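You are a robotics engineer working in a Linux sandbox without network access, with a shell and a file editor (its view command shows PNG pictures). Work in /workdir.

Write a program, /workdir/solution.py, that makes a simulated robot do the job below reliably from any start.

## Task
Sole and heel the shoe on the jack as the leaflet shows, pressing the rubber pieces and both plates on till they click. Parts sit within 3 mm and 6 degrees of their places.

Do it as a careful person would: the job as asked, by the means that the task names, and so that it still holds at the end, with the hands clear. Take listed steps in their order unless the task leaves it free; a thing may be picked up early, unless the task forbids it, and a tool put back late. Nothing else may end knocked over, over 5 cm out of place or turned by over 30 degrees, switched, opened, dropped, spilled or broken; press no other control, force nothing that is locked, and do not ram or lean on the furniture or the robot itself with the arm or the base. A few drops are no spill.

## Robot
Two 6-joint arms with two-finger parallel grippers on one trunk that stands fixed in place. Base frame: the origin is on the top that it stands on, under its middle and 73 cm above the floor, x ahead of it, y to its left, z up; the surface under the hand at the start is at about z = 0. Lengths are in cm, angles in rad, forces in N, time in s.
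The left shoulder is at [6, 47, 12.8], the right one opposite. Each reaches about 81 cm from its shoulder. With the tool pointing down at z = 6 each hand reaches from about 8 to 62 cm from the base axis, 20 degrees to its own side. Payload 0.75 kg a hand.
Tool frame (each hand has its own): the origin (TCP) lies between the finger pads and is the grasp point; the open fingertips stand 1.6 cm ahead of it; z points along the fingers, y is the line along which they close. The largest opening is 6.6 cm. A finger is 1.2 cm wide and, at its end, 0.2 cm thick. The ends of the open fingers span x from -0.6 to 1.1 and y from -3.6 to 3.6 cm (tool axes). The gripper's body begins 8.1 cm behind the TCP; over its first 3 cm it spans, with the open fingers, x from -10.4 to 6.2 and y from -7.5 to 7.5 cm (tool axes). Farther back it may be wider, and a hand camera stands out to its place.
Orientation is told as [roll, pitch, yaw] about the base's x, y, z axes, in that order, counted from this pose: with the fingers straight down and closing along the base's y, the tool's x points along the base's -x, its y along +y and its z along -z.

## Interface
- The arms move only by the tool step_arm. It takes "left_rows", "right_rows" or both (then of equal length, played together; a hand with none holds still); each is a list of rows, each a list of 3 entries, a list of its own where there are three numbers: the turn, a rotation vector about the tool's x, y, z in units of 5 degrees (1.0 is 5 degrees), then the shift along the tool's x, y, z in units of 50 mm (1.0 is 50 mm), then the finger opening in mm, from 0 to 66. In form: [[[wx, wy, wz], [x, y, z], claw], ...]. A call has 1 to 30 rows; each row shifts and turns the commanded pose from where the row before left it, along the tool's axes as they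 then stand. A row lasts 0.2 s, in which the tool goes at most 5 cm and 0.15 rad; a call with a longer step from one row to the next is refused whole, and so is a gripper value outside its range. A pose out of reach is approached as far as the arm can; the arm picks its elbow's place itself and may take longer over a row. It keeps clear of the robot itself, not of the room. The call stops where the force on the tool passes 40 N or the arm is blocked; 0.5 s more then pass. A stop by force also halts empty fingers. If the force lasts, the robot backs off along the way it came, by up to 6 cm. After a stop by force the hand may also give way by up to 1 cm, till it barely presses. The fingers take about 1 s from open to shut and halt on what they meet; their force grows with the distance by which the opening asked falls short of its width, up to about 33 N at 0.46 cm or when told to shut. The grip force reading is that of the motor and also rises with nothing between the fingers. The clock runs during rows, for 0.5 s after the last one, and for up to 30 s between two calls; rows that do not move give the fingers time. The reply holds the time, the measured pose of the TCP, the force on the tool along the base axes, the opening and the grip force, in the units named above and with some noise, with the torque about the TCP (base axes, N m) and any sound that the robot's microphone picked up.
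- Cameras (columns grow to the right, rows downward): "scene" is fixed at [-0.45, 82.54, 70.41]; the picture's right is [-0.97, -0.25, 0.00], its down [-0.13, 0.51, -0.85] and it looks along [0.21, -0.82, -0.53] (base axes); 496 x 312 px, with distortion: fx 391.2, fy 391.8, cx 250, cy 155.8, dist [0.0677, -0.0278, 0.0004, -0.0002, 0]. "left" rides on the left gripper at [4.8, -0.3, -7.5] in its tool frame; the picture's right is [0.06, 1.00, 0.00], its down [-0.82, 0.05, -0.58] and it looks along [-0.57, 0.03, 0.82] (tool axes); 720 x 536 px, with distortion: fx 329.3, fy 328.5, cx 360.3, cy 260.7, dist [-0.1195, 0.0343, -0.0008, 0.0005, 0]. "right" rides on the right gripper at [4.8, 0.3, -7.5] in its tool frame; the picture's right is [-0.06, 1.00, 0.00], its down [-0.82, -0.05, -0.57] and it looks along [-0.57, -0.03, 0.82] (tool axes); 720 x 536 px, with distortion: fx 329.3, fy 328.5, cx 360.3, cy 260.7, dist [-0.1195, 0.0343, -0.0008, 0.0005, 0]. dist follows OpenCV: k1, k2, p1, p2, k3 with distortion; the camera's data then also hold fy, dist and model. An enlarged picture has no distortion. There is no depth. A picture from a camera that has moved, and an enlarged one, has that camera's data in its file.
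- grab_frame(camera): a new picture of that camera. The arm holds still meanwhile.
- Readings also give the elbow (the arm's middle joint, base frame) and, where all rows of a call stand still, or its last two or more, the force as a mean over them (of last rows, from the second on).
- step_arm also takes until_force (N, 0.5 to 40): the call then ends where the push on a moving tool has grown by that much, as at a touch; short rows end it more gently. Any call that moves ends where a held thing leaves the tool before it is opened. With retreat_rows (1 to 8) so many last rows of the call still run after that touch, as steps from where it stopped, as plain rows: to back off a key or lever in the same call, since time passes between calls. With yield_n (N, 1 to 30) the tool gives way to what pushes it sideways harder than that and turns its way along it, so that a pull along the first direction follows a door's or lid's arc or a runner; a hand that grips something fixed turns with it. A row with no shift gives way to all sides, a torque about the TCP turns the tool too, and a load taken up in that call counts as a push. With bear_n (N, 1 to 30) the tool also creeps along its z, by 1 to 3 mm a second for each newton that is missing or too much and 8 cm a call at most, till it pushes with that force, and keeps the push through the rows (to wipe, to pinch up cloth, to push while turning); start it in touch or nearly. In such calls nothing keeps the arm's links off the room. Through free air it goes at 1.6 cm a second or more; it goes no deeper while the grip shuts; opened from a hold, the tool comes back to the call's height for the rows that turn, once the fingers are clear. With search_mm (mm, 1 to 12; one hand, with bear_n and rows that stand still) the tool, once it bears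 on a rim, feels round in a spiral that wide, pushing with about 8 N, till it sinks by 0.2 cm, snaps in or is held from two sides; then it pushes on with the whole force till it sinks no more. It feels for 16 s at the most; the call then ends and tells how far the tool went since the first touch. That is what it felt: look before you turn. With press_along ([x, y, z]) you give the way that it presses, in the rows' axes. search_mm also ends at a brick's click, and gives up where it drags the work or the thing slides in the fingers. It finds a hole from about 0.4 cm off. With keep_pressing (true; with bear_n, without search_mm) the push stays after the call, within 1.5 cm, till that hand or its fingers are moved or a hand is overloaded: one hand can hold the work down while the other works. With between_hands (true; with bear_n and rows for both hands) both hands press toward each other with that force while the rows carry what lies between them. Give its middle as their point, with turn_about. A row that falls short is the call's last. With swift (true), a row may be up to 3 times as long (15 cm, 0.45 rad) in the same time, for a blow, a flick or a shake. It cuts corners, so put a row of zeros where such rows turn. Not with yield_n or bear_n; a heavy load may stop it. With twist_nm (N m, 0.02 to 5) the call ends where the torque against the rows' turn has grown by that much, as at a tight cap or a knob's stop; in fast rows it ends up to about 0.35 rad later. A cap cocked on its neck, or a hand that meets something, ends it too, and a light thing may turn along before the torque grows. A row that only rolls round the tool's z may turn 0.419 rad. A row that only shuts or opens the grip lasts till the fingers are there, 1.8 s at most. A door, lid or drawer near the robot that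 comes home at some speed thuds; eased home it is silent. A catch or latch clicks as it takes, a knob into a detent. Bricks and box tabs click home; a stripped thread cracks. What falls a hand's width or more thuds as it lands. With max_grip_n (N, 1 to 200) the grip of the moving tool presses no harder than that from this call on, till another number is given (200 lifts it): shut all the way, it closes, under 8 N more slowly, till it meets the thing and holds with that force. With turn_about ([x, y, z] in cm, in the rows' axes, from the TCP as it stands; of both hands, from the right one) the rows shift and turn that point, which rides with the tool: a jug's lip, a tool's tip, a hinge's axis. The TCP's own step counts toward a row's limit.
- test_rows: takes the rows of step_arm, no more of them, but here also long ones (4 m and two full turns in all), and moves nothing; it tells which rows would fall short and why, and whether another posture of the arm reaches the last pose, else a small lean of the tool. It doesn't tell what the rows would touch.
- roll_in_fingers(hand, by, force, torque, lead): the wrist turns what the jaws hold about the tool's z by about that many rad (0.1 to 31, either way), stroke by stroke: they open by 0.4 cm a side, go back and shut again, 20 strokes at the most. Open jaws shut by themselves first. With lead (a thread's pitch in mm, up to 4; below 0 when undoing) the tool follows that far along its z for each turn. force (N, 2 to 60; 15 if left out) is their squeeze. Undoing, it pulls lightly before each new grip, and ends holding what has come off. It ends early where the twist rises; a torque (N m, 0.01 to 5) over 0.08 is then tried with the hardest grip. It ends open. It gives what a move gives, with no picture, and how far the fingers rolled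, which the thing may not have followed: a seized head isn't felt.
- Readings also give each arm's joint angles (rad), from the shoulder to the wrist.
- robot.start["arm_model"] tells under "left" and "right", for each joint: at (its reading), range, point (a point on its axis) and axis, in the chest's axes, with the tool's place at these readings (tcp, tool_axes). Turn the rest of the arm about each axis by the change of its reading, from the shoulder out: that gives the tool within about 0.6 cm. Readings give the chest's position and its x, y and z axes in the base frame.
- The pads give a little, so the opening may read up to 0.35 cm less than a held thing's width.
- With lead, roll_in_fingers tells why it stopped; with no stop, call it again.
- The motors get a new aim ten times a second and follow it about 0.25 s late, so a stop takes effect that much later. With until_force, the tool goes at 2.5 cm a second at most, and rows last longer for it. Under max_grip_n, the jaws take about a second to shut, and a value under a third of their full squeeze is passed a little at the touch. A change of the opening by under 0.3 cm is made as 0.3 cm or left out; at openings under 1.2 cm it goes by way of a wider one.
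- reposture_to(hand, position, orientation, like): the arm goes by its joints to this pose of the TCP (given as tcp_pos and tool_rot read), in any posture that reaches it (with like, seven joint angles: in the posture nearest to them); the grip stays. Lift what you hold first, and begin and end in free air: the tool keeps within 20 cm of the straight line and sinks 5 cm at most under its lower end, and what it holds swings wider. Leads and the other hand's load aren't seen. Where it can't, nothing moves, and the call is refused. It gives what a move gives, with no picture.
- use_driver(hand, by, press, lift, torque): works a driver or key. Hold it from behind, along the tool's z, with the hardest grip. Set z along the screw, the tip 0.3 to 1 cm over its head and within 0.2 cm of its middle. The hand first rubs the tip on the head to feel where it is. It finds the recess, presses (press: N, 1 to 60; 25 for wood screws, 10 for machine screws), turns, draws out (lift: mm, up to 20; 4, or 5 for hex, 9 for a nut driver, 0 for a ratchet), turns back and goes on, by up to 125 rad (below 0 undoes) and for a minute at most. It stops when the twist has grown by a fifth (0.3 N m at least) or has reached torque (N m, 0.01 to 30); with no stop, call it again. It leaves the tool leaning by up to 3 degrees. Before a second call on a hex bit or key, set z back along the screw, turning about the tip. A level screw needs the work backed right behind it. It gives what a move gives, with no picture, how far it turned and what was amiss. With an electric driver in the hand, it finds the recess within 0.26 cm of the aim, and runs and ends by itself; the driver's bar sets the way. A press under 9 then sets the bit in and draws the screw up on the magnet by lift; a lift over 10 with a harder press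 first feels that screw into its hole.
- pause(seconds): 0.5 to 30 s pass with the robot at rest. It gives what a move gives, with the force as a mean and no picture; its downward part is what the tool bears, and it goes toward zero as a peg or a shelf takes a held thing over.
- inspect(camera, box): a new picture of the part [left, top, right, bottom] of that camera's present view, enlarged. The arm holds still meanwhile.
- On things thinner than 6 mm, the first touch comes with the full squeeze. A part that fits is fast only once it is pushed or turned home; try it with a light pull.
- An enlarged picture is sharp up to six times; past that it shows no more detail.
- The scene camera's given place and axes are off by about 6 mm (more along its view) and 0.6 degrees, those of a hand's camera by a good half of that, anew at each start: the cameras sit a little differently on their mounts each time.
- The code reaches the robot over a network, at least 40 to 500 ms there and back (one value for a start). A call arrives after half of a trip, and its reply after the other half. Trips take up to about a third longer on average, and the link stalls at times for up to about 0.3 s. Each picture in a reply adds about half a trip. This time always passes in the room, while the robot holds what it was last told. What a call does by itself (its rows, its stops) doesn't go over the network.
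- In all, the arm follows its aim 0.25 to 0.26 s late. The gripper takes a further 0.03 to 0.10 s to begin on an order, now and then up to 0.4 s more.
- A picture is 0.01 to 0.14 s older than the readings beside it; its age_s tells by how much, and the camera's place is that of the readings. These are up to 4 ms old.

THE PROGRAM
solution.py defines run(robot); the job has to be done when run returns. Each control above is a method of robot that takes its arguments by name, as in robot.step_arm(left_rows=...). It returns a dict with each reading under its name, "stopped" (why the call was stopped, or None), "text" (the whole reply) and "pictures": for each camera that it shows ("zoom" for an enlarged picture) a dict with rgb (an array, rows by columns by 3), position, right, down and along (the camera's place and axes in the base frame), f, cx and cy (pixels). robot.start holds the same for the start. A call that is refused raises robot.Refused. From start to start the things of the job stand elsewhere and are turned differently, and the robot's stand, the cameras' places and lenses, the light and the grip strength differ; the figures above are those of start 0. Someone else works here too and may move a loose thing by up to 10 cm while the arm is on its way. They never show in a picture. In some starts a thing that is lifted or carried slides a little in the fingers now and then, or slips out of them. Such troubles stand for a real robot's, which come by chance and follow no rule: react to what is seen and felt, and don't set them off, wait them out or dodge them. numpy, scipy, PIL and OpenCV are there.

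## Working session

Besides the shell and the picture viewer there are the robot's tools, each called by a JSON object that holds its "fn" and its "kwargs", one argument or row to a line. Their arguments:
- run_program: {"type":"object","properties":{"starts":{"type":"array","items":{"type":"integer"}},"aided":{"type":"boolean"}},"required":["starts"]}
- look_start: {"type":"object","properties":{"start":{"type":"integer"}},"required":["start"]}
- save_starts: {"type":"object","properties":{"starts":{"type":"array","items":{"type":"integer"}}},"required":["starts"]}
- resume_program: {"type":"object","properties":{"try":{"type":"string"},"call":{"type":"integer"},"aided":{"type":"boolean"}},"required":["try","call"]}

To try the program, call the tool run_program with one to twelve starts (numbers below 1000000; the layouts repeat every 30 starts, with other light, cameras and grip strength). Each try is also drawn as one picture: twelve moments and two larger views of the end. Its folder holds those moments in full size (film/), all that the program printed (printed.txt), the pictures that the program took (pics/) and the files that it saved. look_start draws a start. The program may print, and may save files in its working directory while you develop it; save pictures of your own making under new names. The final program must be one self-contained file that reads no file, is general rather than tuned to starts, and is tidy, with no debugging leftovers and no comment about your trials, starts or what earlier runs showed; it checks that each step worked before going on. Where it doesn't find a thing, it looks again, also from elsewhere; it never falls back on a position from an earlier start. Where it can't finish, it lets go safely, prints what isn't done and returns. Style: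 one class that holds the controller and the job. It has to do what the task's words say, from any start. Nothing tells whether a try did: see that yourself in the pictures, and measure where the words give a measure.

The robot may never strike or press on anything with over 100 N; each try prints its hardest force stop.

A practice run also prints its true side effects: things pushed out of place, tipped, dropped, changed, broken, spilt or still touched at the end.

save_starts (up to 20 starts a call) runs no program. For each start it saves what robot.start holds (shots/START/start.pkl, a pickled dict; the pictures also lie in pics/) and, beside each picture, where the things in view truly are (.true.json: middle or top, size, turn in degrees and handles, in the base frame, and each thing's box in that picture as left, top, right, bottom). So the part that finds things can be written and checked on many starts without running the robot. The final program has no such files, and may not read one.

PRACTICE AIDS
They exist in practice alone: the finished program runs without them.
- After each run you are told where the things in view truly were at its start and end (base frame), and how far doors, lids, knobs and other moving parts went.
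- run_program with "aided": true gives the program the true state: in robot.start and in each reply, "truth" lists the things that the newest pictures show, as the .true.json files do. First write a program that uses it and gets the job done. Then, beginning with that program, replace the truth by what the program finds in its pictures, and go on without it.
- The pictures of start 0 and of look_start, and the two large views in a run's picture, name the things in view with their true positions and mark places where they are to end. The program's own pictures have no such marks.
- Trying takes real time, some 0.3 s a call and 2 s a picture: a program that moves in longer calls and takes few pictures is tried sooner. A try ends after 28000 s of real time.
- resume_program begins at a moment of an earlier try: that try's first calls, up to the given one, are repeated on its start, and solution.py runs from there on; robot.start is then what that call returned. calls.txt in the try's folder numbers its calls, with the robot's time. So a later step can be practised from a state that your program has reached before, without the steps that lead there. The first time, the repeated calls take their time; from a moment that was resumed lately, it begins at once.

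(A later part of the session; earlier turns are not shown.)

```bash
cd /workdir; cat src/c_vision.py; cat src/e_job.py
```

```text
# ---------------------------------------------------------------------------- seeing


def project(view, points):
    local = carry(inv(view.pose), points)
    return view.centre + view.f * local[:, :2] / np.maximum(local[:, 2:], 0.5)


def pixels_at(image, places):
    places = np.clip(places, -1e4, 1e4).astype(np.float32).reshape(len(places), -1, 2)
    return cv2.remap(image, places, None, cv2.INTER_LINEAR, borderMode=cv2.BORDER_REPLICATE)


def in_sight(view, points):
    return pixels_at(view.hidden, project(view, points))[:, 0] == 0


def hide(view, polygon, margin):
    """Mark what lies behind a polygon of pixels, so that no edge is taken from there."""
    polygon = np.clip(polygon, -1e4, 1e4).astype(np.int32)
    cv2.fillPoly(view.hidden, [polygon], 255)
    cv2.polylines(view.hidden, [polygon], True, 255, 2 * int(margin))


def hide_part(view, part, pose):
    for z in (0.0, part.thick):
        hide(view, project(view, carry(pose, part.rim + [0, 0, z])), 5)


def rim_edges(part, eye, f):
    """The edges of a part's rim that a camera at eye can tell apart, as (points, directions, weights)."""
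    sight = eye - part.rim
    distance = norm(sight, axis=1)
    over = (sight * part.up).sum(axis=1) > part.thick / 2
    apart = (sight * part.out).sum(axis=1) / distance * part.thick * f / distance
    behind = apart > (4 if part.shiny else 0.7)
    crease = ~behind | (apart > 4)
    shares = (1.0, 0.4) if part.shiny else (0.3, 1.0)
    for shown, top, weight in ((crease, over, np.where(behind, shares[0], 1.0)), (behind, ~over, shares[1])):
        shown = shown & (part.weight > 0)
        yield (part.rim + np.outer(top, [0, 0, part.thick]))[shown], part.along[shown], (part.weight * weight)[shown]


def pin_edges(foot, top, eye):
    """The far half of a pin's blunt tip, and its two flanks under the taper."""
    away = unit((top - eye) * [1, 1, 0])
    across = np.cross(away, [0, 0, 1])
    angle = np.linspace(0, np.pi, 7)[:, None]
    yield (top + PIN_TIP * (np.cos(angle) * across + np.sin(angle) * away),
           np.cos(angle) * away - np.sin(angle) * across, np.ones(7))
    drops = np.outer(np.arange(0.25, (top - foot)[2] - 0.1, 0.15), [0, 0, 1])
    for sign in (-1, 1):
        yield top + sign * PIN_RADIUS * across - drops, unit(drops), np.ones(len(drops))


def edges(part, eye, f):
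    """All edges of a model for a camera at eye (in its frame): points, directions and weights."""
    found = [(part.marks, part.marks_along, np.ones(len(part.marks)))]
    if part.rim is not None:
        found = [(part.marks + [0, 0, part.thick * (eye[2] > 0)], *found[0][1:]), *rim_edges(part, eye, f)]
        points, along, facing = part.details.transpose(1, 0, 2)
        shown = ((unit(eye - points) * facing).sum(axis=1) > 0.3) & (f > 22 * norm(eye - points, axis=1))
        found.append((points[shown], along[shown], np.ones(shown.sum())))
    for foot, top in part.pins:
        found += pin_edges(foot, top, eye)
    for piece, pose in part.pieces:
        points, along, weight = edges(piece, carry(inv(pose), eye), f)
        found.append((carry(pose, points), along @ pose[:3, :3].T, weight))
    return [np.concatenate(column) for column in zip(*found)]


def nearest_edges(view, points, along, reach):
    """For each model point, the image edge across it: normal, distance in pixels, strength."""
    place = project(view, points)
    way = unit(project(view, points + 0.01 * along) - place)
    normal = np.c_[way[:, 1], -way[:, 0]]
    steps = np.arange(-reach - 2, reach + 2.01, 0.5)
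    lines = place[:, None] + steps[:, None] * normal[:, None]
    strips = [pixels_at(view.image, lines + k * way[:, None]) for k in (-1.5, 0.0, 1.5)]
    slope = 2 * norm(gaussian_filter1d(sum(strips) / 3, 1.2, axis=1, order=1), axis=2)
    drift = norm(gaussian_filter1d(strips[2] - strips[0], 1.2, axis=1), axis=2) / 3
    peak = (slope > np.roll(slope, 1, axis=1)) & (slope >= np.roll(slope, -1, axis=1))
    peak &= (slope > view.faint) & (slope > 1.5 * drift) & (np.abs(steps) <= reach)
    peak &= pixels_at(view.hidden, lines) == 0
    merit = peak * np.sqrt(slope) * np.exp(-0.5 * (steps / (0.6 * reach)) ** 2)
    best, each = merit.argmax(axis=1).clip(1, len(steps) - 2), np.arange(len(points))
    before, at, after = (slope[each, best + k] for k in (-1, 0, 1))
    distance = steps[best] + 0.25 * (before - after) / np.minimum(before - 2 * at + after, -1e-6)
    found = merit.max(axis=1) > 0
    return normal, np.where(found, distance, 0.0), np.where(found, at, 0.0)


def fit(view, part, guess, spread, reach):
    """Pull a part's edges onto those of the picture.

    spread is how far off the guess may be (a twist), reach how far away in cm edges are sought.
    The result tells the pose, how well the picture fixes it, the share of the edges in sight
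    and the share of those that the picture bears out.
    """
    pose, prior = guess, np.diag(1 / np.square(spread))
    scale = view.f / max(norm(guess[:3, 3] - view.pose[:3, 3]), 5.0)
    finest = max(2.0, 0.04 * scale)
    widest = np.clip(reach * scale, finest, 30.0)
    for width in np.r_[widest, np.geomspace(widest, finest, 7), finest]:
        points, along, weight = edges(part, carry(inv(pose), view.pose[:3, 3]), view.f)
        points, along = carry(pose, points), along @ pose[:3, :3].T
        visible = in_sight(view, points)
        normal, distance, strength = nearest_edges(view, points, along, width)
        local = carry(inv(view.pose), points)
        depth = np.maximum(local[:, 2:], 0.5)
        pull = np.c_[normal, -(normal * local[:, :2] / depth).sum(axis=1)] * view.f / depth @ view.pose[:3, :3].T
        rows = np.c_[np.cross(points - pose[:3, 3], pull), pull]
        trust = visible * weight * np.minimum(strength / (3 * view.faint), 1) / (1 + (distance / (0.3 * width)) ** 2)
        trust /= (0.5 * width) ** 2
        information = rows.T @ (rows * trust[:, None])
        drawn = twist_between(pose, guess, pose[:3, 3])
        step = np.linalg.solve(information + prior, rows.T @ (trust * distance) + prior @ drawn)
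        pose = twisted(pose, step, pose[:3, 3])
    borne = (strength > 0) * np.exp(-np.square(distance / (0.5 * finest)))
    seen = (weight * visible).sum()
    return Record(pose=pose, information=information, seen=seen / weight.sum(),
                  support=(weight * visible * borne).sum() / max(seen, 1.0))


def direction_maps(image, blur, faint):
    """Twelve maps of how strongly the picture has an edge whose normal points each way."""
    gx, gy = (cv2.Sobel(image, -1, *order) / 8 for order in ((1, 0), (0, 1)))
    cos2, sin2 = (gx * gx - gy * gy).sum(axis=2), 2 * (gx * gy).sum(axis=2)
    power = np.hypot(cos2, sin2) + 1e-9
    gain = np.minimum(np.sqrt(power) / faint, 1) / power
    cos2, sin2 = (cv2.GaussianBlur(channel * gain, (0, 0), blur) for channel in (cos2, sin2))
    return [cos2 * float(np.cos(2 * a)) + sin2 * float(np.sin(2 * a)) for a in np.arange(12) * np.pi / 12]


def best_shifts(maps, places, kinds, weights, size):
    """Score of a template at each of size (columns, rows) shifts; places count from the maps' corner."""
    total = np.zeros(size[::-1], np.float32)
    for (x, y), kind, weight in zip(np.round(places).astype(int), kinds, weights):
        cv2.scaleAdd(maps[kind][y:y + size[1], x:x + size[0]], float(weight), total, total)
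    return total


def tone(colours):
    """Redness, blueness and brightness, such that a colour cast or an exposure only shifts them."""
    red, green, blue = np.moveaxis(np.log(colours + 8), -1, 0)
    return np.stack([red - green, blue - green, green], axis=-1)


def likeness(view, part, colours):
    """How near some colours are to a part's, from 0 to 1; in a close view the hand may shade it."""
    if part.colour is None or view.table is None:
        return np.ones(colours.shape[:-1], np.float32)
    mean, spread = part.colour
    miss = tone(colours) - view.table - mean
    miss -= np.clip(miss[..., 2:] / SHADE[2], 0, view.shade) * SHADE
    return (1 + np.square(miss / spread).sum(axis=-1) / 8) ** -2


def plan_maps(view, part, sheet, shape):
    """The picture laid out on a plane: its direction maps, and last its likeness to a part's colour."""
    local = (inv(view.pose) @ sheet)[:3, [0, 1, 3]]
    warp = np.array([[view.f, 0, view.centre[0]], [0, view.f, view.centre[1]], [0, 0, 1]]) @ local
    finer = view.f * norm(sheet[:3, 0]) / norm(local @ [shape[0] / 2, shape[1] / 2, 1])
    flags = cv2.INTER_LINEAR | cv2.WARP_INVERSE_MAP
    image = cv2.warpPerspective(cv2.GaussianBlur(view.image, (0, 0), 0.4 * finer), warp, shape, flags=flags)
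    blind = cv2.warpPerspective(view.hidden, warp, shape, flags=flags, borderValue=255) > 0
    blind |= np.add.outer(local[2, 1] * np.arange(shape[1]), local[2, 0] * np.arange(shape[0])) + local[2, 2] < 1
    blind = cv2.dilate(blind.astype(np.uint8), np.ones((3, 3))) > 0
    maps = direction_maps(image, 1.0, 2.5 * view.faint) + [likeness(view, part, image)]
    return [np.where(blind, 0.2, layer).astype(np.float32) for layer in maps]


def sweep(view, part, planes, half, yaws, count, lie=np.eye(4)):
    """The likeliest poses of a part that lies on one of some planes, up to half = (x, y) from its origin."""
    scale = min(30 / part.size, 6.0)
    border = int(part.size * scale) + 3
    size = np.round(2 * np.array(half) * scale).astype(int) + 1
    picks = np.searchsorted(np.cumsum(part.weight), (np.arange(48) + 0.5) / 48 * part.weight.sum())
    every = len(part.marks) // 16 + 1
    points = carry(lie, np.vstack([part.rim[picks], part.marks[::every]]) + [0, 0, part.thick])
    along = carry(lie, np.vstack([part.along[picks], part.marks_along[::every]]))
    inner = carry(lie, part.inner)
    weights = np.r_[np.full(len(points), 1 / len(points)), np.full(len(inner), 0.6 / len(inner))]
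    found = []
    for plane in planes:
        sheet = plane @ shift(*-np.array(half) - border / scale, points[:, 2].mean()) @ np.diag([1 / scale] * 3 + [1])
        maps = plan_maps(view, part, sheet, tuple(int(n) for n in size + 2 * border))
        if maps[12].max() < 0.25:
            continue
        for yaw in yaws:
            kinds = np.round((np.arctan2(along[:, 1], along[:, 0]) + yaw) * 12 / np.pi + 6).astype(int) % 12
            places = carry(turn(z=yaw), np.vstack([points, inner]))[:, :2] * scale + border
            score = best_shifts(maps, places, np.r_[kinds, [12] * len(inner)], weights, size)
            for _ in range(count):
                _, value, _, place = cv2.minMaxLoc(score)
                found.append((value, plane @ shift(*np.array(place) / scale - half) @ turn(z=yaw) @ lie))
                cv2.circle(score, place, int(1.5 * scale), -1.0, -1)
    kept = []
    for _, pose in sorted(found, key=lambda entry: -entry[0]):
        if all(departure(part, pose, other) > 0.45 * part.size for other in kept):
            kept.append(pose)
            if len(kept) == count:
                break
    return kept


def departure(part, pose, other):
    """How far any point of a part's rim lies from where it would at another pose that looks the same."""
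    rim = part.rim[::8]
    return min(norm(carry(pose @ twin, rim) - carry(other, rim), axis=1).max() for twin in part.twins)


def judge(view, part, guess, spread, reach):
    """A fit with its merit: how well edges and colour speak for the part being there."""
    result = fit(view, part, guess, spread, reach)
    inner = carry(result.pose, part.inner)
    shown = in_sight(view, inner)
    colour = np.median(likeness(view, part, pixels_at(view.image, project(view, inner))[shown, 0])) if shown.any() else 0
    result.colour = colour
    result.merit = result.support * colour**0.3 * min(1.0, 0.4 + 0.75 * result.seen) * (result.seen > 0.3)
    return result


def search(view, part, planes, half, count=4, lies=None):
    """Fits of a part, at any yaw, on some planes; the best comes first."""
    yaws = np.arange(0, 2 * np.pi, 0.09)
    guesses = [pose for lie in lies or part.lies for pose in sweep(view, part, planes, half, yaws, count, lie)]
    results = [judge(view, part, guess, [0.12] * 3 + [0.8] * 3, 0.3 + 0.06 * part.size) for guess in guesses]
    return sorted(results, key=lambda result: -result.merit)


def finger_model(opening):
    points = np.vstack([np.linspace(start, end, count + 2)[1:-1] for start, end, count in FINGER_EDGES])
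    along = np.vstack([np.tile(unit(np.subtract(end, start)), (count, 1)) for start, end, count in FINGER_EDGES])
    return sketch(both_fingers(points, opening), both_fingers(along, 0))


def find_fingers(view, tool, opening):
    """Where the fingers are in a picture, as a fit of the tool frame."""
    model = finger_model(opening)
    points, along = model.marks, model.marks_along
    place = project(view, carry(tool, points))
    way = project(view, carry(tool, points + 0.01 * along)) - place
    kinds = np.round(np.arctan2(way[:, 1], way[:, 0]) * 12 / np.pi + 6).astype(int) % 12
    span = int(0.14 * view.f)
    maps = [np.pad(layer, 400) for layer in direction_maps(view.image, 2.0, 6 * view.faint)]
    score = best_shifts(maps, place + 400 - span, kinds, np.ones(len(kinds)), np.array([2 * span + 1] * 2))
    aside = (np.array(cv2.minMaxLoc(score)[3]) - span) / view.f * 9.5
    guess = shift(*view.pose[:3, :2] @ aside) @ tool
    fits = [fit(view, model, shift(*ahead * view.pose[:3, 2]) @ guess, [0.008] * 3 + [0.4] * 3, 0.3)
            for ahead in (0.0, -0.5, 0.5)]
    return max(fits, key=lambda result: result.support)


def polish(view, part, best, spread):
    """Jolt a fit in turn along each of its freedoms, to free it from edges that are not the part's."""
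    for _ in range(4):
        middle = best.pose[:3, 3]
        ray, axes = middle - view.pose[:3, 3], best.pose[:3, :3].T
        jolts = [np.r_[0, 0, 0, way] for way in (0.1 * part.size * axes[0], 0.2 * axes[1], 0.04 * ray)]
        jolts += [np.r_[0.15 * axis, 0, 0, 0] for axis in axes[:2]]
        tried = [judge(view, part, twisted(best.pose, sign * jolt, middle), spread, 0.15 + 0.04 * part.size)
                 for jolt in jolts for sign in (1, -1)]
        before, best = best, max(tried + [best], key=lambda result: result.merit)
        if best.merit < before.merit + 0.02:
            break
    return best


def recognise(view, part, guess, half):
    """The best fit of a part near where it was last seen, also if it now leans or lies otherwise."""
    spread, place = [0.12] * 3 + [0.6] * 3, shift(*guess[:3, 3])
    guesses = [guess] + sweep(view, part, [guess], (half, half), np.arange(-0.2, 0.21, 0.08), 3)
    guesses += [pose @ turn(z=np.pi) for pose in guesses if part is PAD]
    results = [judge(view, part, pose, spread, 0.3 + 0.06 * part.size) for pose in guesses]
    leaning = [place @ turn(lean * np.cos(way), lean * np.sin(way)) for lean, step in ((0.3, 1.05), (0.65, 0.7))
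               for way in np.arange(0, 6.2, step)]
    for planes in ([place, shift(z=-1.2) @ place], leaning, None):
        best = polish(view, part, max(results, key=lambda result: result.merit), spread)
        if best.merit > 0.66 or planes is None:
            return best
        results = [best] + search(view, part, planes, (half, half), 5)


def absorb(thing, view, result):
    """Take a fit as a thing's pose, bettered by what earlier views told unless it has moved since."""
    pose, middle = result.pose, result.pose[:3, 3]
    ray = middle - view.pose[:3, 3]
    doubt = inv(result.information / 10 + np.diag([20.0] * 3 + [1.0] * 3)) + np.diag([0.012**2] * 3 + [0.0] * 3)
    doubt[3:, 3:] += np.outer(ray, ray) * (0.02 if thing.part.shiny else 0.012) ** 2
    if thing.view is not None:
        earlier = min((thing.pose @ twin for twin in thing.part.twins), key=lambda other: norm(other - pose))
        miss = twist_between(pose, earlier, middle)
        moved = min(norm(view.q - thing.view.q), 2.0) if view.arm is thing.view.arm else 2.0
        both = inv(doubt + thing.doubt + np.diag([(0.002 + 0.003 * moved) ** 2] * 3 + [(0.015 + 0.12 * moved) ** 2] * 3))
        if miss @ both @ miss < 30:
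            pose, doubt = twisted(pose, doubt @ both @ miss, middle), doubt - doubt @ both @ doubt
    thing.pose, thing.doubt, thing.view = pose, doubt, view


def as_felt(view, pose, higher):
    """A pose put right by a height that was felt; a picture errs mostly along its line of sight."""
    ray = unit(pose[:3, 3] - view.pose[:3, 3])
    way = ray * ray[2] + [0, 0, 0.1]
    return shift(*way * higher / way[2]) @ pose

    # ------------------------------------------------------------------------ finding the things

    def go_look(self, arm, target, distance, headings=None, aslant=0.0):
        """Bring a hand's camera to look at a point; false if it cannot get there."""
        self.park(self.other(arm))
        q = self.vantage(arm, np.array(target, float), distance, headings, aslant)
        if q is not None:
            self.grip(arm, OPEN)
            self.travel(arm, q)
        return q is not None

    def find_leaflet(self):
        stands = [shift(x, -22) @ turn(z=yaw) for x in np.arange(45, 69, 3) for yaw in np.arange(-2.0, -1.1, 0.14)]
        for y in (-26, -12, -38):
            if self.go_look(self.right, (46, y, 9), 42, (0.0,), 0.8):
                view = self.photo(self.right)
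                guesses = sweep(view, LEAFLET, [stand @ LEAFLET_FACE for stand in stands], (26, 0.5), (0.0,), 5)
                best = max((fit(view, LEAFLET, guess, [0.01, 0.01, 0.1, 2.5, 2.5, 0.3], 1.5) for guess in guesses),
                           key=lambda result: result.support * min(result.seen, 0.6))
                self.say("leaflet", best.support, best.seen, (best.pose @ inv(LEAFLET_FACE))[:3, 3], np.degrees(turn_of(best.pose @ inv(LEAFLET_FACE))))
                if best.support > 0.55 and best.seen > 0.3:
                    self.furniture["leaflet"] = [block(best.pose, (-21.5, -14.5, -10), (21.5, 14.5, 0.5))]
                    self.screens.append(carry(best.pose, LEAFLET.rim))
                    return

    def table_view(self, arm, around=None):
        """A picture in which the shoe, its jack and the leaflet are blanked out."""
        view = self.photo(arm, around)
        top = carry(self.shoe @ SHOE.seat, SHOE.rim[::4])
        for screen in self.screens + [np.vstack([top, top * [1, 1, 0] + [0, 0, 1.5]])]:
            if carry(inv(view.pose), screen)[:, 2].min() > 1:
                hide(view, cv2.convexHull(project(view, screen).astype(np.float32))[:, 0], 3)
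        return view

    def survey(self, spots):
        """Look down at some places of the table, and keep what may be parts as hints."""
        views = []
        for spot in spots:
            for arm in self.arms if spot[1] > 0 else self.arms[::-1]:
                if self.go_look(arm, (*spot, 1.0), 34, (0.0, np.pi)):
                    views.append((spot, self.table_view(arm)))
                    break
        grid = np.array([(x, y, 0.0) for x in range(8, 50, 2) for y in range(-56, 58, 2)])
        for arm in self.arms:
            tones = [tone(pixels_at(view.image, project(view, grid))[in_sight(view, grid), 0])
                     for _, view in views if view.arm is arm]
            if arm.table is None and tones:
                arm.table = np.median(np.vstack(tones), axis=0)
        kinds = {thing.part.name: thing.part for thing in self.things if not thing.done}
        for spot, view in views:
            view.table = view.arm.table
            for part in kinds.values():
                self.hints += [Record(part=part, pose=result.pose, merit=result.merit)
                               for result in search(view, part, [shift(*spot, 1.2)], (22, 33))
                               if result.merit > 0.35 and result.pose[0, 3] > 2]
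        self.assign()
        return views

    def assign(self):
        """Give each thing that is missing the best hint that no other thing accounts for."""
        def accounts_for(thing, hint):
            inner = carry(hint.pose, hint.part.inner)
            if thing.part.name == hint.part.name and hint.part is not OUTSOLE:
                return norm(thing.pose[:2, 3] - hint.pose[:2, 3]) < 2.5 or under(thing.part, thing.pose, inner).mean() > 0.3
            return under(thing.part, thing.pose, inner, 0.3).mean() > 0.7 and (hint.merit < 0.7 or hint.part.colour is thing.part.colour)

        for hint in sorted(self.hints, key=lambda hint: -hint.merit - 0.3 * (hint.part is OUTSOLE)):
            known = [thing for thing in self.things if thing.pose is not None]
            wanted = [thing for thing in self.things if thing.pose is None and thing.part.name == hint.part.name]
            if wanted and not any(accounts_for(thing, hint) for thing in known):
                wanted[0].pose, wanted[0].view = hint.pose, None
                self.say("assign", hint.part.name, "%.2f" % hint.merit, hint.pose[:3, 3], "%.0f" % np.degrees(slant(hint.pose)))

    def find_boards(self):
        """Survey the table; the boards that the parts lie on, with their posts, are things to keep clear of."""
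        views = self.survey(SPOTS[:6])
        results = [result for spot, view in views for result in search(view, BOARD, [shift(*spot)], (22, 22))]
        boards = []
        for result in sorted(results, key=lambda result: -result.merit):
            if result.merit > 0.45 and all(norm(result.pose[:3, 3] - board[:3, 3]) > 17.5 for board in boards):
                boards.append(shift(z=-result.pose[2, 3]) @ upright(result.pose))
                self.say("board", result.merit, result.pose[:3, 3])
        self.furniture["boards"] = [block(board, (-14, -9, 0), (14, 9, BOARD.thick)) for board in boards[:2]]
        for board in boards[:2]:
            ways = [board, board @ turn(z=np.pi)]
            fits = [[fit(view, POSTS, way, [0.01, 0.01, 0.03, 0.3, 0.3, 0.2], 0.5) for _, view in views] for way in ways]
            merits = [sum(one.support * one.seen for one in way) / (0.3 + sum(one.seen for one in way)) for way in fits]
            self.say("posts", merits)
            if max(merits) > 0.3:
                self.furniture["posts"] += [block(ways[np.argmax(merits)], (a, b, 0), (c, d, top))
                                            for a, b, c, d, top in SOLE_POSTS]
```

```bash
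cd /workdir; cat src/b_shapes.py; cat src/a_base.py
```

```text
# ---------------------------------------------------------------------------- the shoe and its parts
# Shoe frame: origin under the middle of the shoe at the height of the heel seat, x to the toe.

SEAT_HEIGHT = 13.25
STATIONS = -12.5 * np.cos(np.arange(25) * np.pi / 24)
INNER_SIDE = [-0.4, -0.92, -1.6, -2.21, -2.71, -3.03, -3.095, -3.055, -2.905, -2.65, -2.46, -2.66, -3.085,
              -3.62, -4.18, -4.48, -4.51, -4.465, -4.3, -3.89, -3.33, -2.7, -2.05, -1.41, -0.97]
OUTER_SIDE = [0.41, 0.915, 1.595, 2.205, 2.695, 3.01, 3.075, 3.04, 2.99, 3.01, 3.115, 3.42, 3.755,
              4.1, 4.42, 4.51, 4.33, 4.1, 3.735, 3.14, 2.42, 1.66, 0.93, 0.24, -0.21]
HEEL_PINS = [(-9.997, -0.004), (-7.367, -0.004)]
TOE_PINS = [(10.618, 0.758), (10.618, -1.635)]
PAD_HOLES = [(3.54, -0.04), (7.73, -0.04)]
BRASS_HOLES = [(-10.946, 1.295), (-10.946, -1.303)]
PIN_RADIUS, PIN_TIP, HEEL_PIN_TOP, TOE_PIN_TOP = 0.19, 0.115, 3.08, 2.72


def rise(x):
    """Height of the bare shoe over its heel seat."""
    return np.interp(x, [-5.24, -3.975, 0.25, 1.52], [0.0, 0.185, 1.62, 1.805])


def sole_outline(end=12.5):
    x = np.r_[STATIONS[STATIONS < end], end]
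    return np.vstack([np.c_[x, np.interp(x, STATIONS, INNER_SIDE)],
                      np.c_[x, np.interp(x, STATIONS, OUTER_SIDE)][::-1]])


def rounded(middle, half_length, half_width, corner, steps=1, rear=None):
    """A rectangle whose corners are cut off in so many steps along a circle."""
    points = []
    radii = (corner, rear or corner, rear or corner, corner)
    for quarter, (sign, corner) in enumerate(zip(((1, 1), (-1, 1), (-1, -1), (1, -1)), radii)):
        angle = (quarter + np.linspace(0, 1, steps + 1)) * np.pi / 2
        centre = np.multiply(sign, (half_length - corner, half_width - corner))
        points.append(centre + corner * np.c_[np.cos(angle), np.sin(angle)])
    return np.vstack(points) + middle


def holes(places, radius=0.25):
    return [rounded(place, radius, radius, radius, 3) for place in places]


def sample(polygon, height, spacing):
    """Points along a polygon that lies on a surface, and the directions of its sides there."""
    points, along = [], []
    for start, end in zip(polygon, np.roll(polygon, -1, axis=0)):
        length = norm(end - start)
        count = int(np.ceil(length / spacing - 1e-6))
        points += [start + (end - start) * (k + 0.5) / count for k in range(count)]
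        along += [unit(end - start)] * count
    points, along = np.array(points), np.array(along)
    slope = (height(points[:, 0] + 0.01 * along[:, 0]) - height(points[:, 0])) / 0.01
    return np.c_[points, height(points[:, 0])], unit(np.c_[along, slope])


def stitches(side, inset):
    """Both edges of each stitch along one side of the outsole."""
    x = np.linspace(-4.5, 11.9, 800)
    seam = np.c_[x, np.interp(x, STATIONS, side) + inset, rise(x) + 0.5]
    way = np.gradient(seam, axis=0)
    length = np.cumsum(norm(way, axis=1))
    return [(seam[k] + np.cross(unit(way[k]), (0, 0, edge)), unit(way[k]), (0, 0, 1))
            for k in np.searchsorted(length, np.arange(0, length[-1], 0.45)) for edge in (-0.057, 0.057)]


def ribs(middle, face):
    """The foot and the top of both flanks of each rib on the grip pad."""
    return [((middle + 0.706 * k + 0.18 * flank, y, face + z), (0, 1, 0), (flank, 0, 0))
            for k, flank, y, z in itertools.product(range(-3, 4), (-1, 1), (-1.4, -0.5, 0.5, 1.4), (0, 0.08))]


def slab(name, outline, thick, level=0.0, bent=False, marks=(), details=(), places=(), pegs=0.0, spacing=0.2, **more):
    """A flat part, drawn counterclockwise in the shoe frame where it belongs.

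    Its own frame lies in the middle of its underside. marks are holes or hollows in its faces, and
    details are edges that show only from near by, each as (point, direction, the way it faces).
    More may be told:
    colour   mean and spread of its tone against the table's
    lies     how it may rest on a table
    twins    the turns that leave it the same
    grips    the lines (x, y, direction) across which it may be pinched
    gates    the x at which the fingers may come down, where the grips are nearly too wide for them
    bite     the height of the fingertips over its underside
    deeper   how much farther they go where there is room under it
    squeeze  the most force to pinch it with
    places   where pins or pegs hold it
    entry    the height over its seat at which these engage
    pegs     the length of its own pegs
    topples  how it tips over on them
    sunk     whether it drops into a hollow
    soft     whether a pinch squeezes it
    combs    the lines across which it may stand proud after it is let go
    press    where to press it for the click
    """
    outline = np.array(outline, float)
    middle = (outline.min(axis=0) + outline.max(axis=0)) / 2
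    base = rise(middle[0]) if bent else 0.0

    def height(x):
        return rise(x + middle[0]) - base if bent else np.zeros_like(x)

    def slope(x):
        return (height(x + 0.05) - height(x - 0.05)) / 0.1

    outline = outline - middle
    rim, along = sample(outline, height, spacing)
    out = unit(np.c_[along[:, 1], -along[:, 0], np.zeros(len(rim))])
    sector = np.round(np.arctan2(out[:, 1], out[:, 0]) / (np.pi / 2)).astype(int) % 4
    lines = [sample(np.array(mark) - middle, height, spacing) for mark in marks]
    inner = np.vstack([rim[:: len(rim) // 12, :2] * [k, k - 0.15] for k in (0.4, 0.75)])
    usual = dict(pins=[], pieces=[], colour=None, shiny=False, lies=[np.eye(4)], twins=[np.eye(4)], bite=0.1,
                 deeper=0.03, squeeze=200, entry=thick, topples=np.eye(4), sunk=False, soft=False, combs=[], press=[],
                 gates=[])
    return Record(name=name, thick=thick, height=height, slope=slope, rim=rim, along=along,
                  out=out, up=unit(np.c_[-slope(rim[:, 0]), np.zeros(len(rim)), np.ones(len(rim))]),
                  weight=len(rim) / 4 / np.bincount(sector)[sector],
                  marks=np.vstack([np.zeros((0, 3))] + [points for points, _ in lines]),
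                  marks_along=np.vstack([np.zeros((0, 3))] + [way for _, way in lines]),
                  details=np.reshape(details, (-1, 3, 3)) - [(*middle, level + base), (0, 0, 0), (0, 0, 0)],
                  inner=np.c_[inner, height(inner[:, 0]) + thick], size=norm(rim, axis=1).max(),
                  places=np.array([(x, y, level + base + height(x - middle[0])) for x, y in places]),
                  pegs=pegs, feet=np.array([(*place - middle, -pegs) for place in places if pegs]).reshape(-1, 3),
                  seat=shift(*middle, level + base), **{**usual, **more})


def sketch(marks=np.zeros((0, 3)), along=np.zeros((0, 3)), pins=(), pieces=()):
    """A model with no rim of its own: lines, pins as (foot, top), and (part, pose) pieces."""
    return Record(rim=None, marks=marks, marks_along=along, pins=pins, pieces=pieces)


def squeezed(part, share):
    """A soft part as it looks when it is pinched to a share of its width."""
    narrow = [1.0, share, 1.0]
    return Record(**{**vars(part), **{key: vars(part)[key] * narrow for key in ("rim", "marks", "details", "inner")}})


def half_turns(thick, *axes):
    return [np.eye(4)] + [shift(z=thick / 2) @ turn(*np.pi * np.eye(3)[axis]) @ shift(z=-thick / 2) for axis in axes]


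def under(part, pose, points, margin=0.0):
    """Which of some points lie within a part's outline, seen from above."""
    outline = carry(pose, part.rim)[:, :2].astype(np.float32)
    return np.array([cv2.pointPolygonTest(outline, (float(x), float(y)), True) > -margin for x, y, _ in points], bool)


def blocks_of(part, pose, depth=0.0):
    """Boxes that enclose a part, slice by slice, and what lies so deep under it."""
    x = part.rim[:, 0]
    cuts = np.linspace(x.min(), x.max(), int(np.ptp(x) / 1.8) + 2)
    found = []
    for start, end in zip(cuts, cuts[1:]):
        low, high = part.height(np.array([start, end]))
        frame = shift(start, 0, low) @ turn(y=-np.arctan2(high - low, end - start))
        across = part.rim[(x > start - 0.1) & (x < end + 0.1), 1]
        found.append(block(pose @ frame, (0, across.min(), -depth),
                           (np.hypot(end - start, high - low), across.max(), part.thick)))
    return found


def holds_of(part, lines, bite, tilts=np.arange(-0.84, 0.85, 0.12)):
    """Every way to set the fingers astride a part across some lines, with their tips at the height of bite.

    Each has the tool's pose in the part's frame, its pose as it comes down, the width there, the normal of the
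    face that is turned to the hand, a cost, and whether it is near enough to the middle to carry the part level.
    """
    found = []
    for rank, (x, y, direction) in enumerate(lines):
        frame = shift(*(x, y) - part.seat[:2, 3]) @ turn(z=direction)
        local = carry(inv(frame), part.rim)
        span = local[np.abs(local[:, 0]) < 0.5, 1]
        x, y, _ = carry(frame, (0, (span.max() + span.min()) / 2, 0))
        middle = shift(x, y, part.height(x)) @ turn(y=-np.arctan(part.slope(x))) @ turn(z=direction) @ shift(z=part.thick / 2)
        faces = [(middle @ turn(y=flip), np.ptp(span), part.thick) for flip in (0, np.pi)]
        faces += [(middle @ turn(x=roll), part.thick, 0.7) for roll in (np.pi / 2, -np.pi / 2) if np.ptp(span) < 2]
        for (face, width, depth), side, tilt in itertools.product(faces, (0, np.pi), tilts):
            corner = shift(-0.4 * np.tanh(tilt / 0.3), 0, bite - depth / 2 + 0.5 * abs(np.sin(tilt)))
            tool = face @ turn(z=side) @ corner @ turn(y=tilt) @ DOWN
            gates = [shift(gate - part.seat[0, 3] - x) @ tool for gate in part.gates] or [tool]
            found += [(tool, gate, width, face[:3, 2], 0.15 * (rank + k) + 1.5 * tilt**2, abs(x) < 4.5)
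                      for k, gate in enumerate(gates)]
    return Record(**dict(zip(("tool", "gate", "width", "up", "cost", "firm"), map(np.array, zip(*found)))))


def touches_at(point, tilts, rim=None):
    """Every way to set the fingertips at a point of a part's frame, told like its holds.

    They are shut, or if the part's rim is given, spread as far as they both stay well on its face.
    """
    ways = list(itertools.product(np.arange(8) * np.pi / 4, tilts))
    frames = [shift(*point) @ turn(z=yaw) for yaw, _ in ways]
    tools = np.array([frame @ shift(-0.4 * np.tanh(tilt / 0.3), 0, 0.5 * abs(np.sin(tilt))) @ turn(y=tilt) @ DOWN
                      for frame, (_, tilt) in zip(frames, ways)])
    spreads = np.zeros(len(ways))
    if rim is not None:
        outlines = [np.abs(carry(inv(frame), rim)) for frame in frames]
        spreads = np.minimum([1.2 * outline[outline[:, 0] < 0.6, 1].min() for outline in outlines], 4.5)
    return Record(tool=tools, gate=tools, width=spreads - 1.0, up=np.tile([0, 0, 1], (len(ways), 1)),
                  cost=1 + tools[:, 2, 2] + 0.3 * (spreads.max() - spreads))


def fingertips(tool, opening):
    """The corners of both fingers' ends."""
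    return carry(tool, both_fingers([(-0.5, 0.1, 0), (0.5, 0.1, 0)], opening))


TAN = (0.13, -0.2, 0.03), (0.03, 0.06, 0.17)
BROWN = (0.16, 0.018, -0.45), (0.035, 0.035, 0.18)
BLACK = (-0.115, 0.213, -0.88), (0.03, 0.035, 0.22)
STEEL = (-0.105, 0.185, 0.15), (0.03, 0.04, 0.35)
WHITE = (-0.09, 0.15, 0.3), (0.03, 0.04, 0.2)
SHADE = np.array([0.04, -0.07, -0.55])
HEEL = dict(grips=[(-8.45, 0, 0), (-7.8, 0, 0.01)], gates=[-6.1, -10.4], places=HEEL_PINS)

SHOE = slab("shoe", sole_outline(), 0.0, bent=True, spacing=0.3,
            marks=[rounded((5.88, -0.062), 2.965, 2.467, 1.193), rounded((-1.863, 0.38), 4.49, 0.77, 0.0)])
SHOE.pins = [carry(inv(SHOE.seat), [(x, y, rise(x)), (x, y, top)])
             for places, top in ((HEEL_PINS, HEEL_PIN_TOP), (TOE_PINS, TOE_PIN_TOP)) for x, y in places]
SHANK = slab("steel shank", rounded((-1.863, 0.38), 4.4, 0.7, 0.29), 0.3, -0.3, bent=True, spacing=0.12,
             colour=STEEL, shiny=True, twins=half_turns(0.3, 1),
             lies=[turn(y=0.24), turn(x=np.pi / 2) @ turn(y=0.24), turn(x=-np.pi / 2) @ turn(y=0.24)],
             grips=[(x, 0.38, 0) for x in (-1.863, -0.7, -3.0, 0.9, -4.6)], bite=-0.03, deeper=0.15,
             sunk=True, combs=[(1.3, 0.38, 0), (-4.7, 0.38, 0)])
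CORK = slab("cork filler", rounded((5.88, -0.062), 2.895, 2.395, 1.19), 0.4, 1.405,
            colour=((0.21, -0.225, -0.27), (0.04, 0.05, 0.2)), twins=half_turns(0.4, 0, 1, 2),
            grips=[(5.88, -0.062, k * np.pi / 2) for k in (0, 1)] + [(5.88 + x, -0.062, 0) for x in (-1.1, 1.1)],
            deeper=0.3, sunk=True, combs=[(7.3, -0.062, 0), (4.45, -0.062, 0)])
OUTSOLE = slab("leather outsole", sole_outline(), 0.5, 0.0, bent=True, spacing=0.3,
               marks=holes(HEEL_PINS + TOE_PINS + PAD_HOLES), colour=TAN, lies=[turn(y=0.1)],
               details=stitches(INNER_SIDE, 0.48) + stitches(OUTER_SIDE, -0.48),
               grips=[(-3.6, 0, 0.06), (-2.7, 0, 0.03), (-5.2, 0, 0.08), (-7.2, 0, 0.03)], bite=0.05,
               deeper=0.45, places=HEEL_PINS, entry=HEEL_PIN_TOP, combs=[(11.5, -0.45, 0)])
LIFTS = [slab(f"{kind} heel lift", sole_outline(-5.38), 0.5, level, marks=holes(HEEL_PINS, 0.28), colour=colour,
              deeper=0.35, entry=HEEL_PIN_TOP - level, **HEEL)
         for level, (kind, colour) in zip((0.5, 1.0, 1.5, 2.0), [("brown", BROWN), ("tan", TAN)] * 2)]
RUBBER = slab("rubber heel piece", sole_outline(-5.38), 0.6, 2.5, marks=holes(HEEL_PINS + BRASS_HOLES), colour=BLACK,
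              soft=True, bite=0.15, deeper=0.3, entry=HEEL_PIN_TOP - 2.5, press=[(-8.68, 0), *HEEL_PINS], **HEEL)
BRASS = slab("brass heel plate", [(-12.28, 0.87), (-12.28, -0.87), (-11.95, -1.43), (-11.45, -1.95), (-10.9, -2.32),
                                  (-10.25, -2.6), (-9.65, -2.735), (-9.65, 2.735), (-10.25, 2.6), (-10.9, 2.32),
                                  (-11.45, 1.95), (-11.95, 1.43)], 0.4, 3.1, spacing=0.15,
             colour=((0.12, -0.75, 0.0), (0.1, 0.25, 0.35)), shiny=True, grips=[(-11, 0, np.pi / 2)],
             places=BRASS_HOLES, entry=0.4, pegs=0.4, topples=turn(y=0.35), press=[(-10.9, 0), *BRASS_HOLES])
PAD = slab("rubber grip pad", rounded((5.635, -0.04), 3.295, 2.69, 1.8, 4, 1.37), 0.5, 2.305, colour=BLACK, soft=True,
           details=ribs(5.635, 2.805), grips=[(x, 0, 0) for x in (5.5, 4.4, 6.6)], deeper=0.15, squeeze=16, places=PAD_HOLES,
           entry=0.45, pegs=0.45, press=[(5.635, -0.04), *PAD_HOLES])
TOE = slab("steel toe plate", [(9.63, -3.755), (10.45, -3.28), (11.1, -2.795), (11.55, -2.34), (11.97, -1.865),
                               (12.345, -1.23), (12.345, 0.0), (11.97, 0.74), (11.55, 1.305), (11.1, 1.84),
                               (10.45, 2.47), (9.63, 3.07)], 0.4, 2.305, marks=holes(TOE_PINS), spacing=0.15,
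           colour=STEEL, shiny=True, grips=[(11, -0.6, np.pi / 2)],
           places=TOE_PINS, entry=TOE_PIN_TOP - 2.305, press=[(10.65, -0.44), (10.65, 0.1), (10.65, -1.0)])
LEAFLET_ORDER = [SHANK, CORK, OUTSOLE, *LIFTS, RUBBER, BRASS, PAD, TOE]

# The boards' posts: corners (x, y, x, y) and height.
SOLE_POSTS = [(3.3, -6.7, 7.7, -2.3, 3.6), (-10.3, -6.05, -7.2, -2.95, 1.8), (-5.1, 4.8, -4.1, 7.2, 3.6),
              (-12.9, 4.8, -11.9, 7.2, 1.8), (-0.1, 4.7, 3.1, 7.3, 1.8), (9.3, 4.7, 12.1, 7.3, 1.8)]
BOARD = slab("board", rounded((0, 0), 14, 9, 0.0), 0.8, spacing=0.4, colour=WHITE)
POSTS = sketch(pieces=[(post, post.seat) for post in (slab("post", [(a, b), (c, b), (c, d), (a, d)], 0.0, top)
                                                      for a, b, c, d, top in SOLE_POSTS)])
LEAFLET = slab("leaflet", rounded((0, 0), 21, 14.85, 0.0), 0.0, spacing=0.7)
LEAFLET_FACE = shift(0, -5.56, 13.5) @ turn(x=np.radians(68))


def footing(layers, part):
    """Of the layers on the shoe, the one that a part is to rest on, and its model less the edges that are covered."""
    top = max(k for k, layer in enumerate(layers) if under(layer.part, layer.pose, [part.seat[:3, 3]])[0])
    base, pose = layers[top].part, layers[top].pose

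    def bare(points, margin):
        covered = [under(later.part, later.pose, carry(pose, points), margin) for later in layers[top + 1:]]
        return ~np.any(covered + [np.zeros(len(points), bool)], axis=0)

    marks = bare(base.marks, 0.1)
    changes = dict(weight=base.weight * bare(base.rim, 0.3), marks=base.marks[marks], marks_along=base.marks_along[marks],
                   details=base.details[bare(base.details[:, 0], 0.3)])
    return layers[top], Record(**{**vars(base), **changes})


def pins_for(part):
    """A model of the pins that a part goes onto, in the shoe frame."""
    return sketch(pins=[(foot, foot + [0, 0, part.entry]) for foot in part.places if not part.pegs])
"""Sole and heel the shoe on the jack, in the order of the leaflet.

Every thing is found by fitting its known outline to the edges in the hand cameras' pictures.
The shoe also serves as the target on which both arms calibrate their own joints. Lengths are
in cm, angles in rad, and poses are 4 x 4 matrices. A twist is a small motion: a turn about
a pivot, then a shift, both along the base axes.
"""
import functools
import itertools
import re
from types import SimpleNamespace as Record

import cv2
import numpy as np
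from numpy.linalg import inv, norm
from scipy.linalg import block_diag
from scipy.ndimage import gaussian_filter, gaussian_filter1d
from scipy.optimize import lsq_linear
from scipy.spatial.transform import Rotation

# ---------------------------------------------------------------------------- rigid motions


def shift(x=0.0, y=0.0, z=0.0):
    pose = np.eye(4)
    pose[:3, 3] = x, y, z
    return pose


def turn(x=0.0, y=0.0, z=0.0):
    pose = np.eye(4)
    pose[:3, :3] = cv2.Rodrigues(np.array([x, y, z], float))[0]
    return pose


def turn_of(pose):
    return Rotation.from_matrix(pose[:3, :3]).as_rotvec()


def carry(pose, points):
    return np.asarray(points, float) @ pose[:3, :3].T + pose[:3, 3]


def twisted(pose, twist, pivot):
    return shift(*(pivot + twist[3:])) @ turn(*twist[:3]) @ shift(*-pivot) @ pose


def twist_between(start, end, pivot):
    motion = end @ inv(start)
    return np.r_[turn_of(motion), carry(motion, pivot) - pivot]


def slant(pose):
    """Angle between a frame's z and the vertical."""
    return np.arccos(np.clip(pose[2, 2], -1, 1))


def upright(pose):
    return shift(*pose[:3, 3]) @ turn(z=np.arctan2(pose[1, 0], pose[0, 0]))


def unit(vectors):
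    return vectors / (norm(vectors, axis=-1, keepdims=True) + 1e-12)


# ---------------------------------------------------------------------------- the arms
# The "tool" frame has the TCP's axes and lies midway between the ends of the fingers.

DOWN = np.diag([-1.0, 1.0, -1.0, 1.0])
TIPS = shift(0.4, 0.0, 1.6)
ELBOW_OFFSET, UPPER_ARM, FOREARM, HAND = 5.955, 30.0, 30.0, 19.97
LOWEST = np.array([-1.9, -1.5, 0.5, -2.9, 0.2, -2.95])
HIGHEST = np.array([1.9, 1.15, 2.85, 2.9, 2.1, 2.95])
OPEN = 6.6


def shoulder(side):
    return np.array([6.0, -47.0 * side, 12.8])


def links(side, q):
    """Frames of the upper arm, the forearm and the TCP; side is +1 right, -1 left."""
    upper = shift(*shoulder(side)) @ turn(z=side * q[0]) @ turn(y=q[1])
    fore = upper @ shift(ELBOW_OFFSET, 0, UPPER_ARM) @ turn(y=q[2])
    wrist = fore @ shift(z=FOREARM) @ turn(z=side * q[3]) @ turn(y=q[4]) @ turn(z=side * q[5])
    return upper, fore, wrist @ shift(z=HAND)


def forward(side, q):
    return links(side, q)[2]


def inverse(side, tcp):
    """Joint angles for one or many TCP poses, elbow up; a pose that is too far gives an elbow out of range."""
    x, y, z = (tcp[..., :3, 3] - HAND * tcp[..., :3, 2] - shoulder(side)).T
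    upper = np.hypot(ELBOW_OFFSET, UPPER_ARM)
    crook = np.arctan2(ELBOW_OFFSET, UPPER_ARM)
    bend = np.arccos(np.clip((x * x + y * y + z * z - upper**2 - FOREARM**2) / (2 * upper * FOREARM), -1, 0.97))
    waist = np.arctan2(y, x)
    lean = np.arctan2(np.hypot(x, y), z) - crook - np.arctan2(FOREARM * np.sin(bend), upper + FOREARM * np.cos(bend))
    fore = Rotation.from_euler("ZY", np.array([waist, lean + bend + crook]).T).as_matrix()
    rest = fore.swapaxes(-1, -2) @ tcp[..., :3, :3]
    return np.array([side * waist, lean, bend + crook, side * np.arctan2(rest[..., 1, 2], rest[..., 0, 2]),
                     np.arccos(np.clip(rest[..., 2, 2], -1, 1)), side * np.arctan2(rest[..., 2, 1], -rest[..., 2, 0])]).T


def in_range(q, margin=0.0):
    return np.all((q > LOWEST + margin) & (q < HIGHEST - margin), axis=-1)


def strain(q):
    """A cost for postures that are stretched or near the wrist's dead point."""
    _, _, elbow, twist, wrist, _ = q.T
    return 3 * np.maximum(1.15 - elbow, 0) ** 2 + 3 * np.maximum(0.55 - wrist, 0) ** 2 + 0.03 * twist**2


def lead(side, q, sense):
    """How far each joint's command must run ahead to overcome weight and friction."""
    reach = norm(forward(side, q)[:2, 3] - shoulder(side)[:2])
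    rising = np.array([0.002, 0.004 - 0.00019 * reach, -0.001, 0.002, 0.0, 0.002])
    falling = np.array([-0.002, -0.011 - 0.00057 * reach, -0.012, 0.0, -0.005, -0.001])
    return np.where(sense > 0, rising, falling)


def tcp_of(reply, name):
    pose = shift(*reply[name + "_tcp_pos"])
    pose[:3, :3] = Rotation.from_euler("xyz", reply[name + "_tool_rot"]).as_matrix()
    return pose @ DOWN


def camera_of(picture):
    pose = shift(*picture["position"])
    axes = np.c_[picture["right"], picture["down"], picture["along"]]
    pose[:3, :3] = Rotation.from_matrix(axes).as_matrix()
    return pose


def both_fingers(points, opening):
    """Points given for one finger, with y counted outward from its pad, on both fingers."""
    points = np.asarray(points, float) + [0, opening / 2, 0]
    return np.vstack([points, points * [1, -1, 1]])


FINGER_EDGES = [((0.5, 0, 0), (-0.5, 0, 0), 8), ((-0.5, 0, 0), (-2.156, 0.46, -4.6), 30),
                ((0.5, 0.165, 0), (1.013, 1.325, -2.6), 30)]
FINGER_HULL = [(0.5, 0, 0), (-0.5, 0, 0), (0.5, 0.17, 0), (-2.8, 0.5, -6), (1.02, 1.35, -2.6),
               (1.7, 2.2, -4.5), (2.8, 2.2, -6.5), (2.6, 0.5, -6.5), (-2.2, 0.2, -8), (2.0, 2.2, -8)]
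FINGER_POINTS = [(x * (0.5 + 0.35 * d), y * (0.2 + 0.42 * d) + 0.08 * d * (1 - y), -d)
                 for d in (0, 0.8, 1.8, 3.2, 5) for x in (-1, 1) for y in (0, 1)]
BODY_BALLS = np.array([(0, y, -10.8, 2.4) for y in (-5.7, -2, 2, 5.7)]
                      + [(-9.4, y, -13.4, 2.3) for y in (-0.8, 0.8)]
                      + [(-5.5, 0, -14.5, 1.8), (5, 0, -9.8, 1.3), (0, 0, -15, 3.2), (0, 0, -21, 3.6)])
ARM_BALLS = [np.array([(0, 0, z) for z in (18, 24, 30)]),
             np.array([(0, 0, z) for z in (0, 6, 12, 18, 24)])]
ARM_RADIUS = 3.6
GUARD_BALLS = np.array([(0, y, z, radius) for z, radius in ((-9, 4.9), (-0.8, 2.0)) for y in (-3.3, 3.3)])


def block(pose, low, high):
    """An obstacle: the box between two corners that are given in the frame of pose."""
    low, high = np.array(low, float), np.array(high, float)
    return inv(pose @ shift(*(low + high) / 2)), (high - low) / 2


def gaps(blocks, points):
    """Distance of each point from the nearest block, negative inside."""
    frames = np.array([frame for frame, _ in blocks])
    halves = np.array([half for _, half in blocks])
    local = points @ frames[:, :3, :3].transpose(0, 2, 1) + frames[:, None, :3, 3]
    beyond = np.abs(local) - halves[:, None]
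    return (norm(np.maximum(beyond, 0), axis=2) + np.minimum(beyond.max(axis=2), 0)).min(axis=0)



def tower_gaps(side, points):
    """Distance of each point from the hull round an arm's waist and shoulder."""
    x, y, z = (points - shoulder(side)).T
    return np.hypot(np.maximum(np.hypot(x - 0.5, y) - 4.1, 0), np.maximum(z + 6.7, 0)) - 6.2


def guard_gap(side, q):
    """How far the hand is from where the robot refuses to bring it nearer to the arm's own foot."""
    balls = carry(forward(side, q), GUARD_BALLS[:, :3])
    plate = gaps([block(shift(*shoulder(side)[:2]), (-13.9, -11.7, -5), (13.9, 11.7, 4.2))], balls) + 2.5
    return (np.minimum(plate, tower_gaps(side, balls)) - GUARD_BALLS[:, 3]).min()
```

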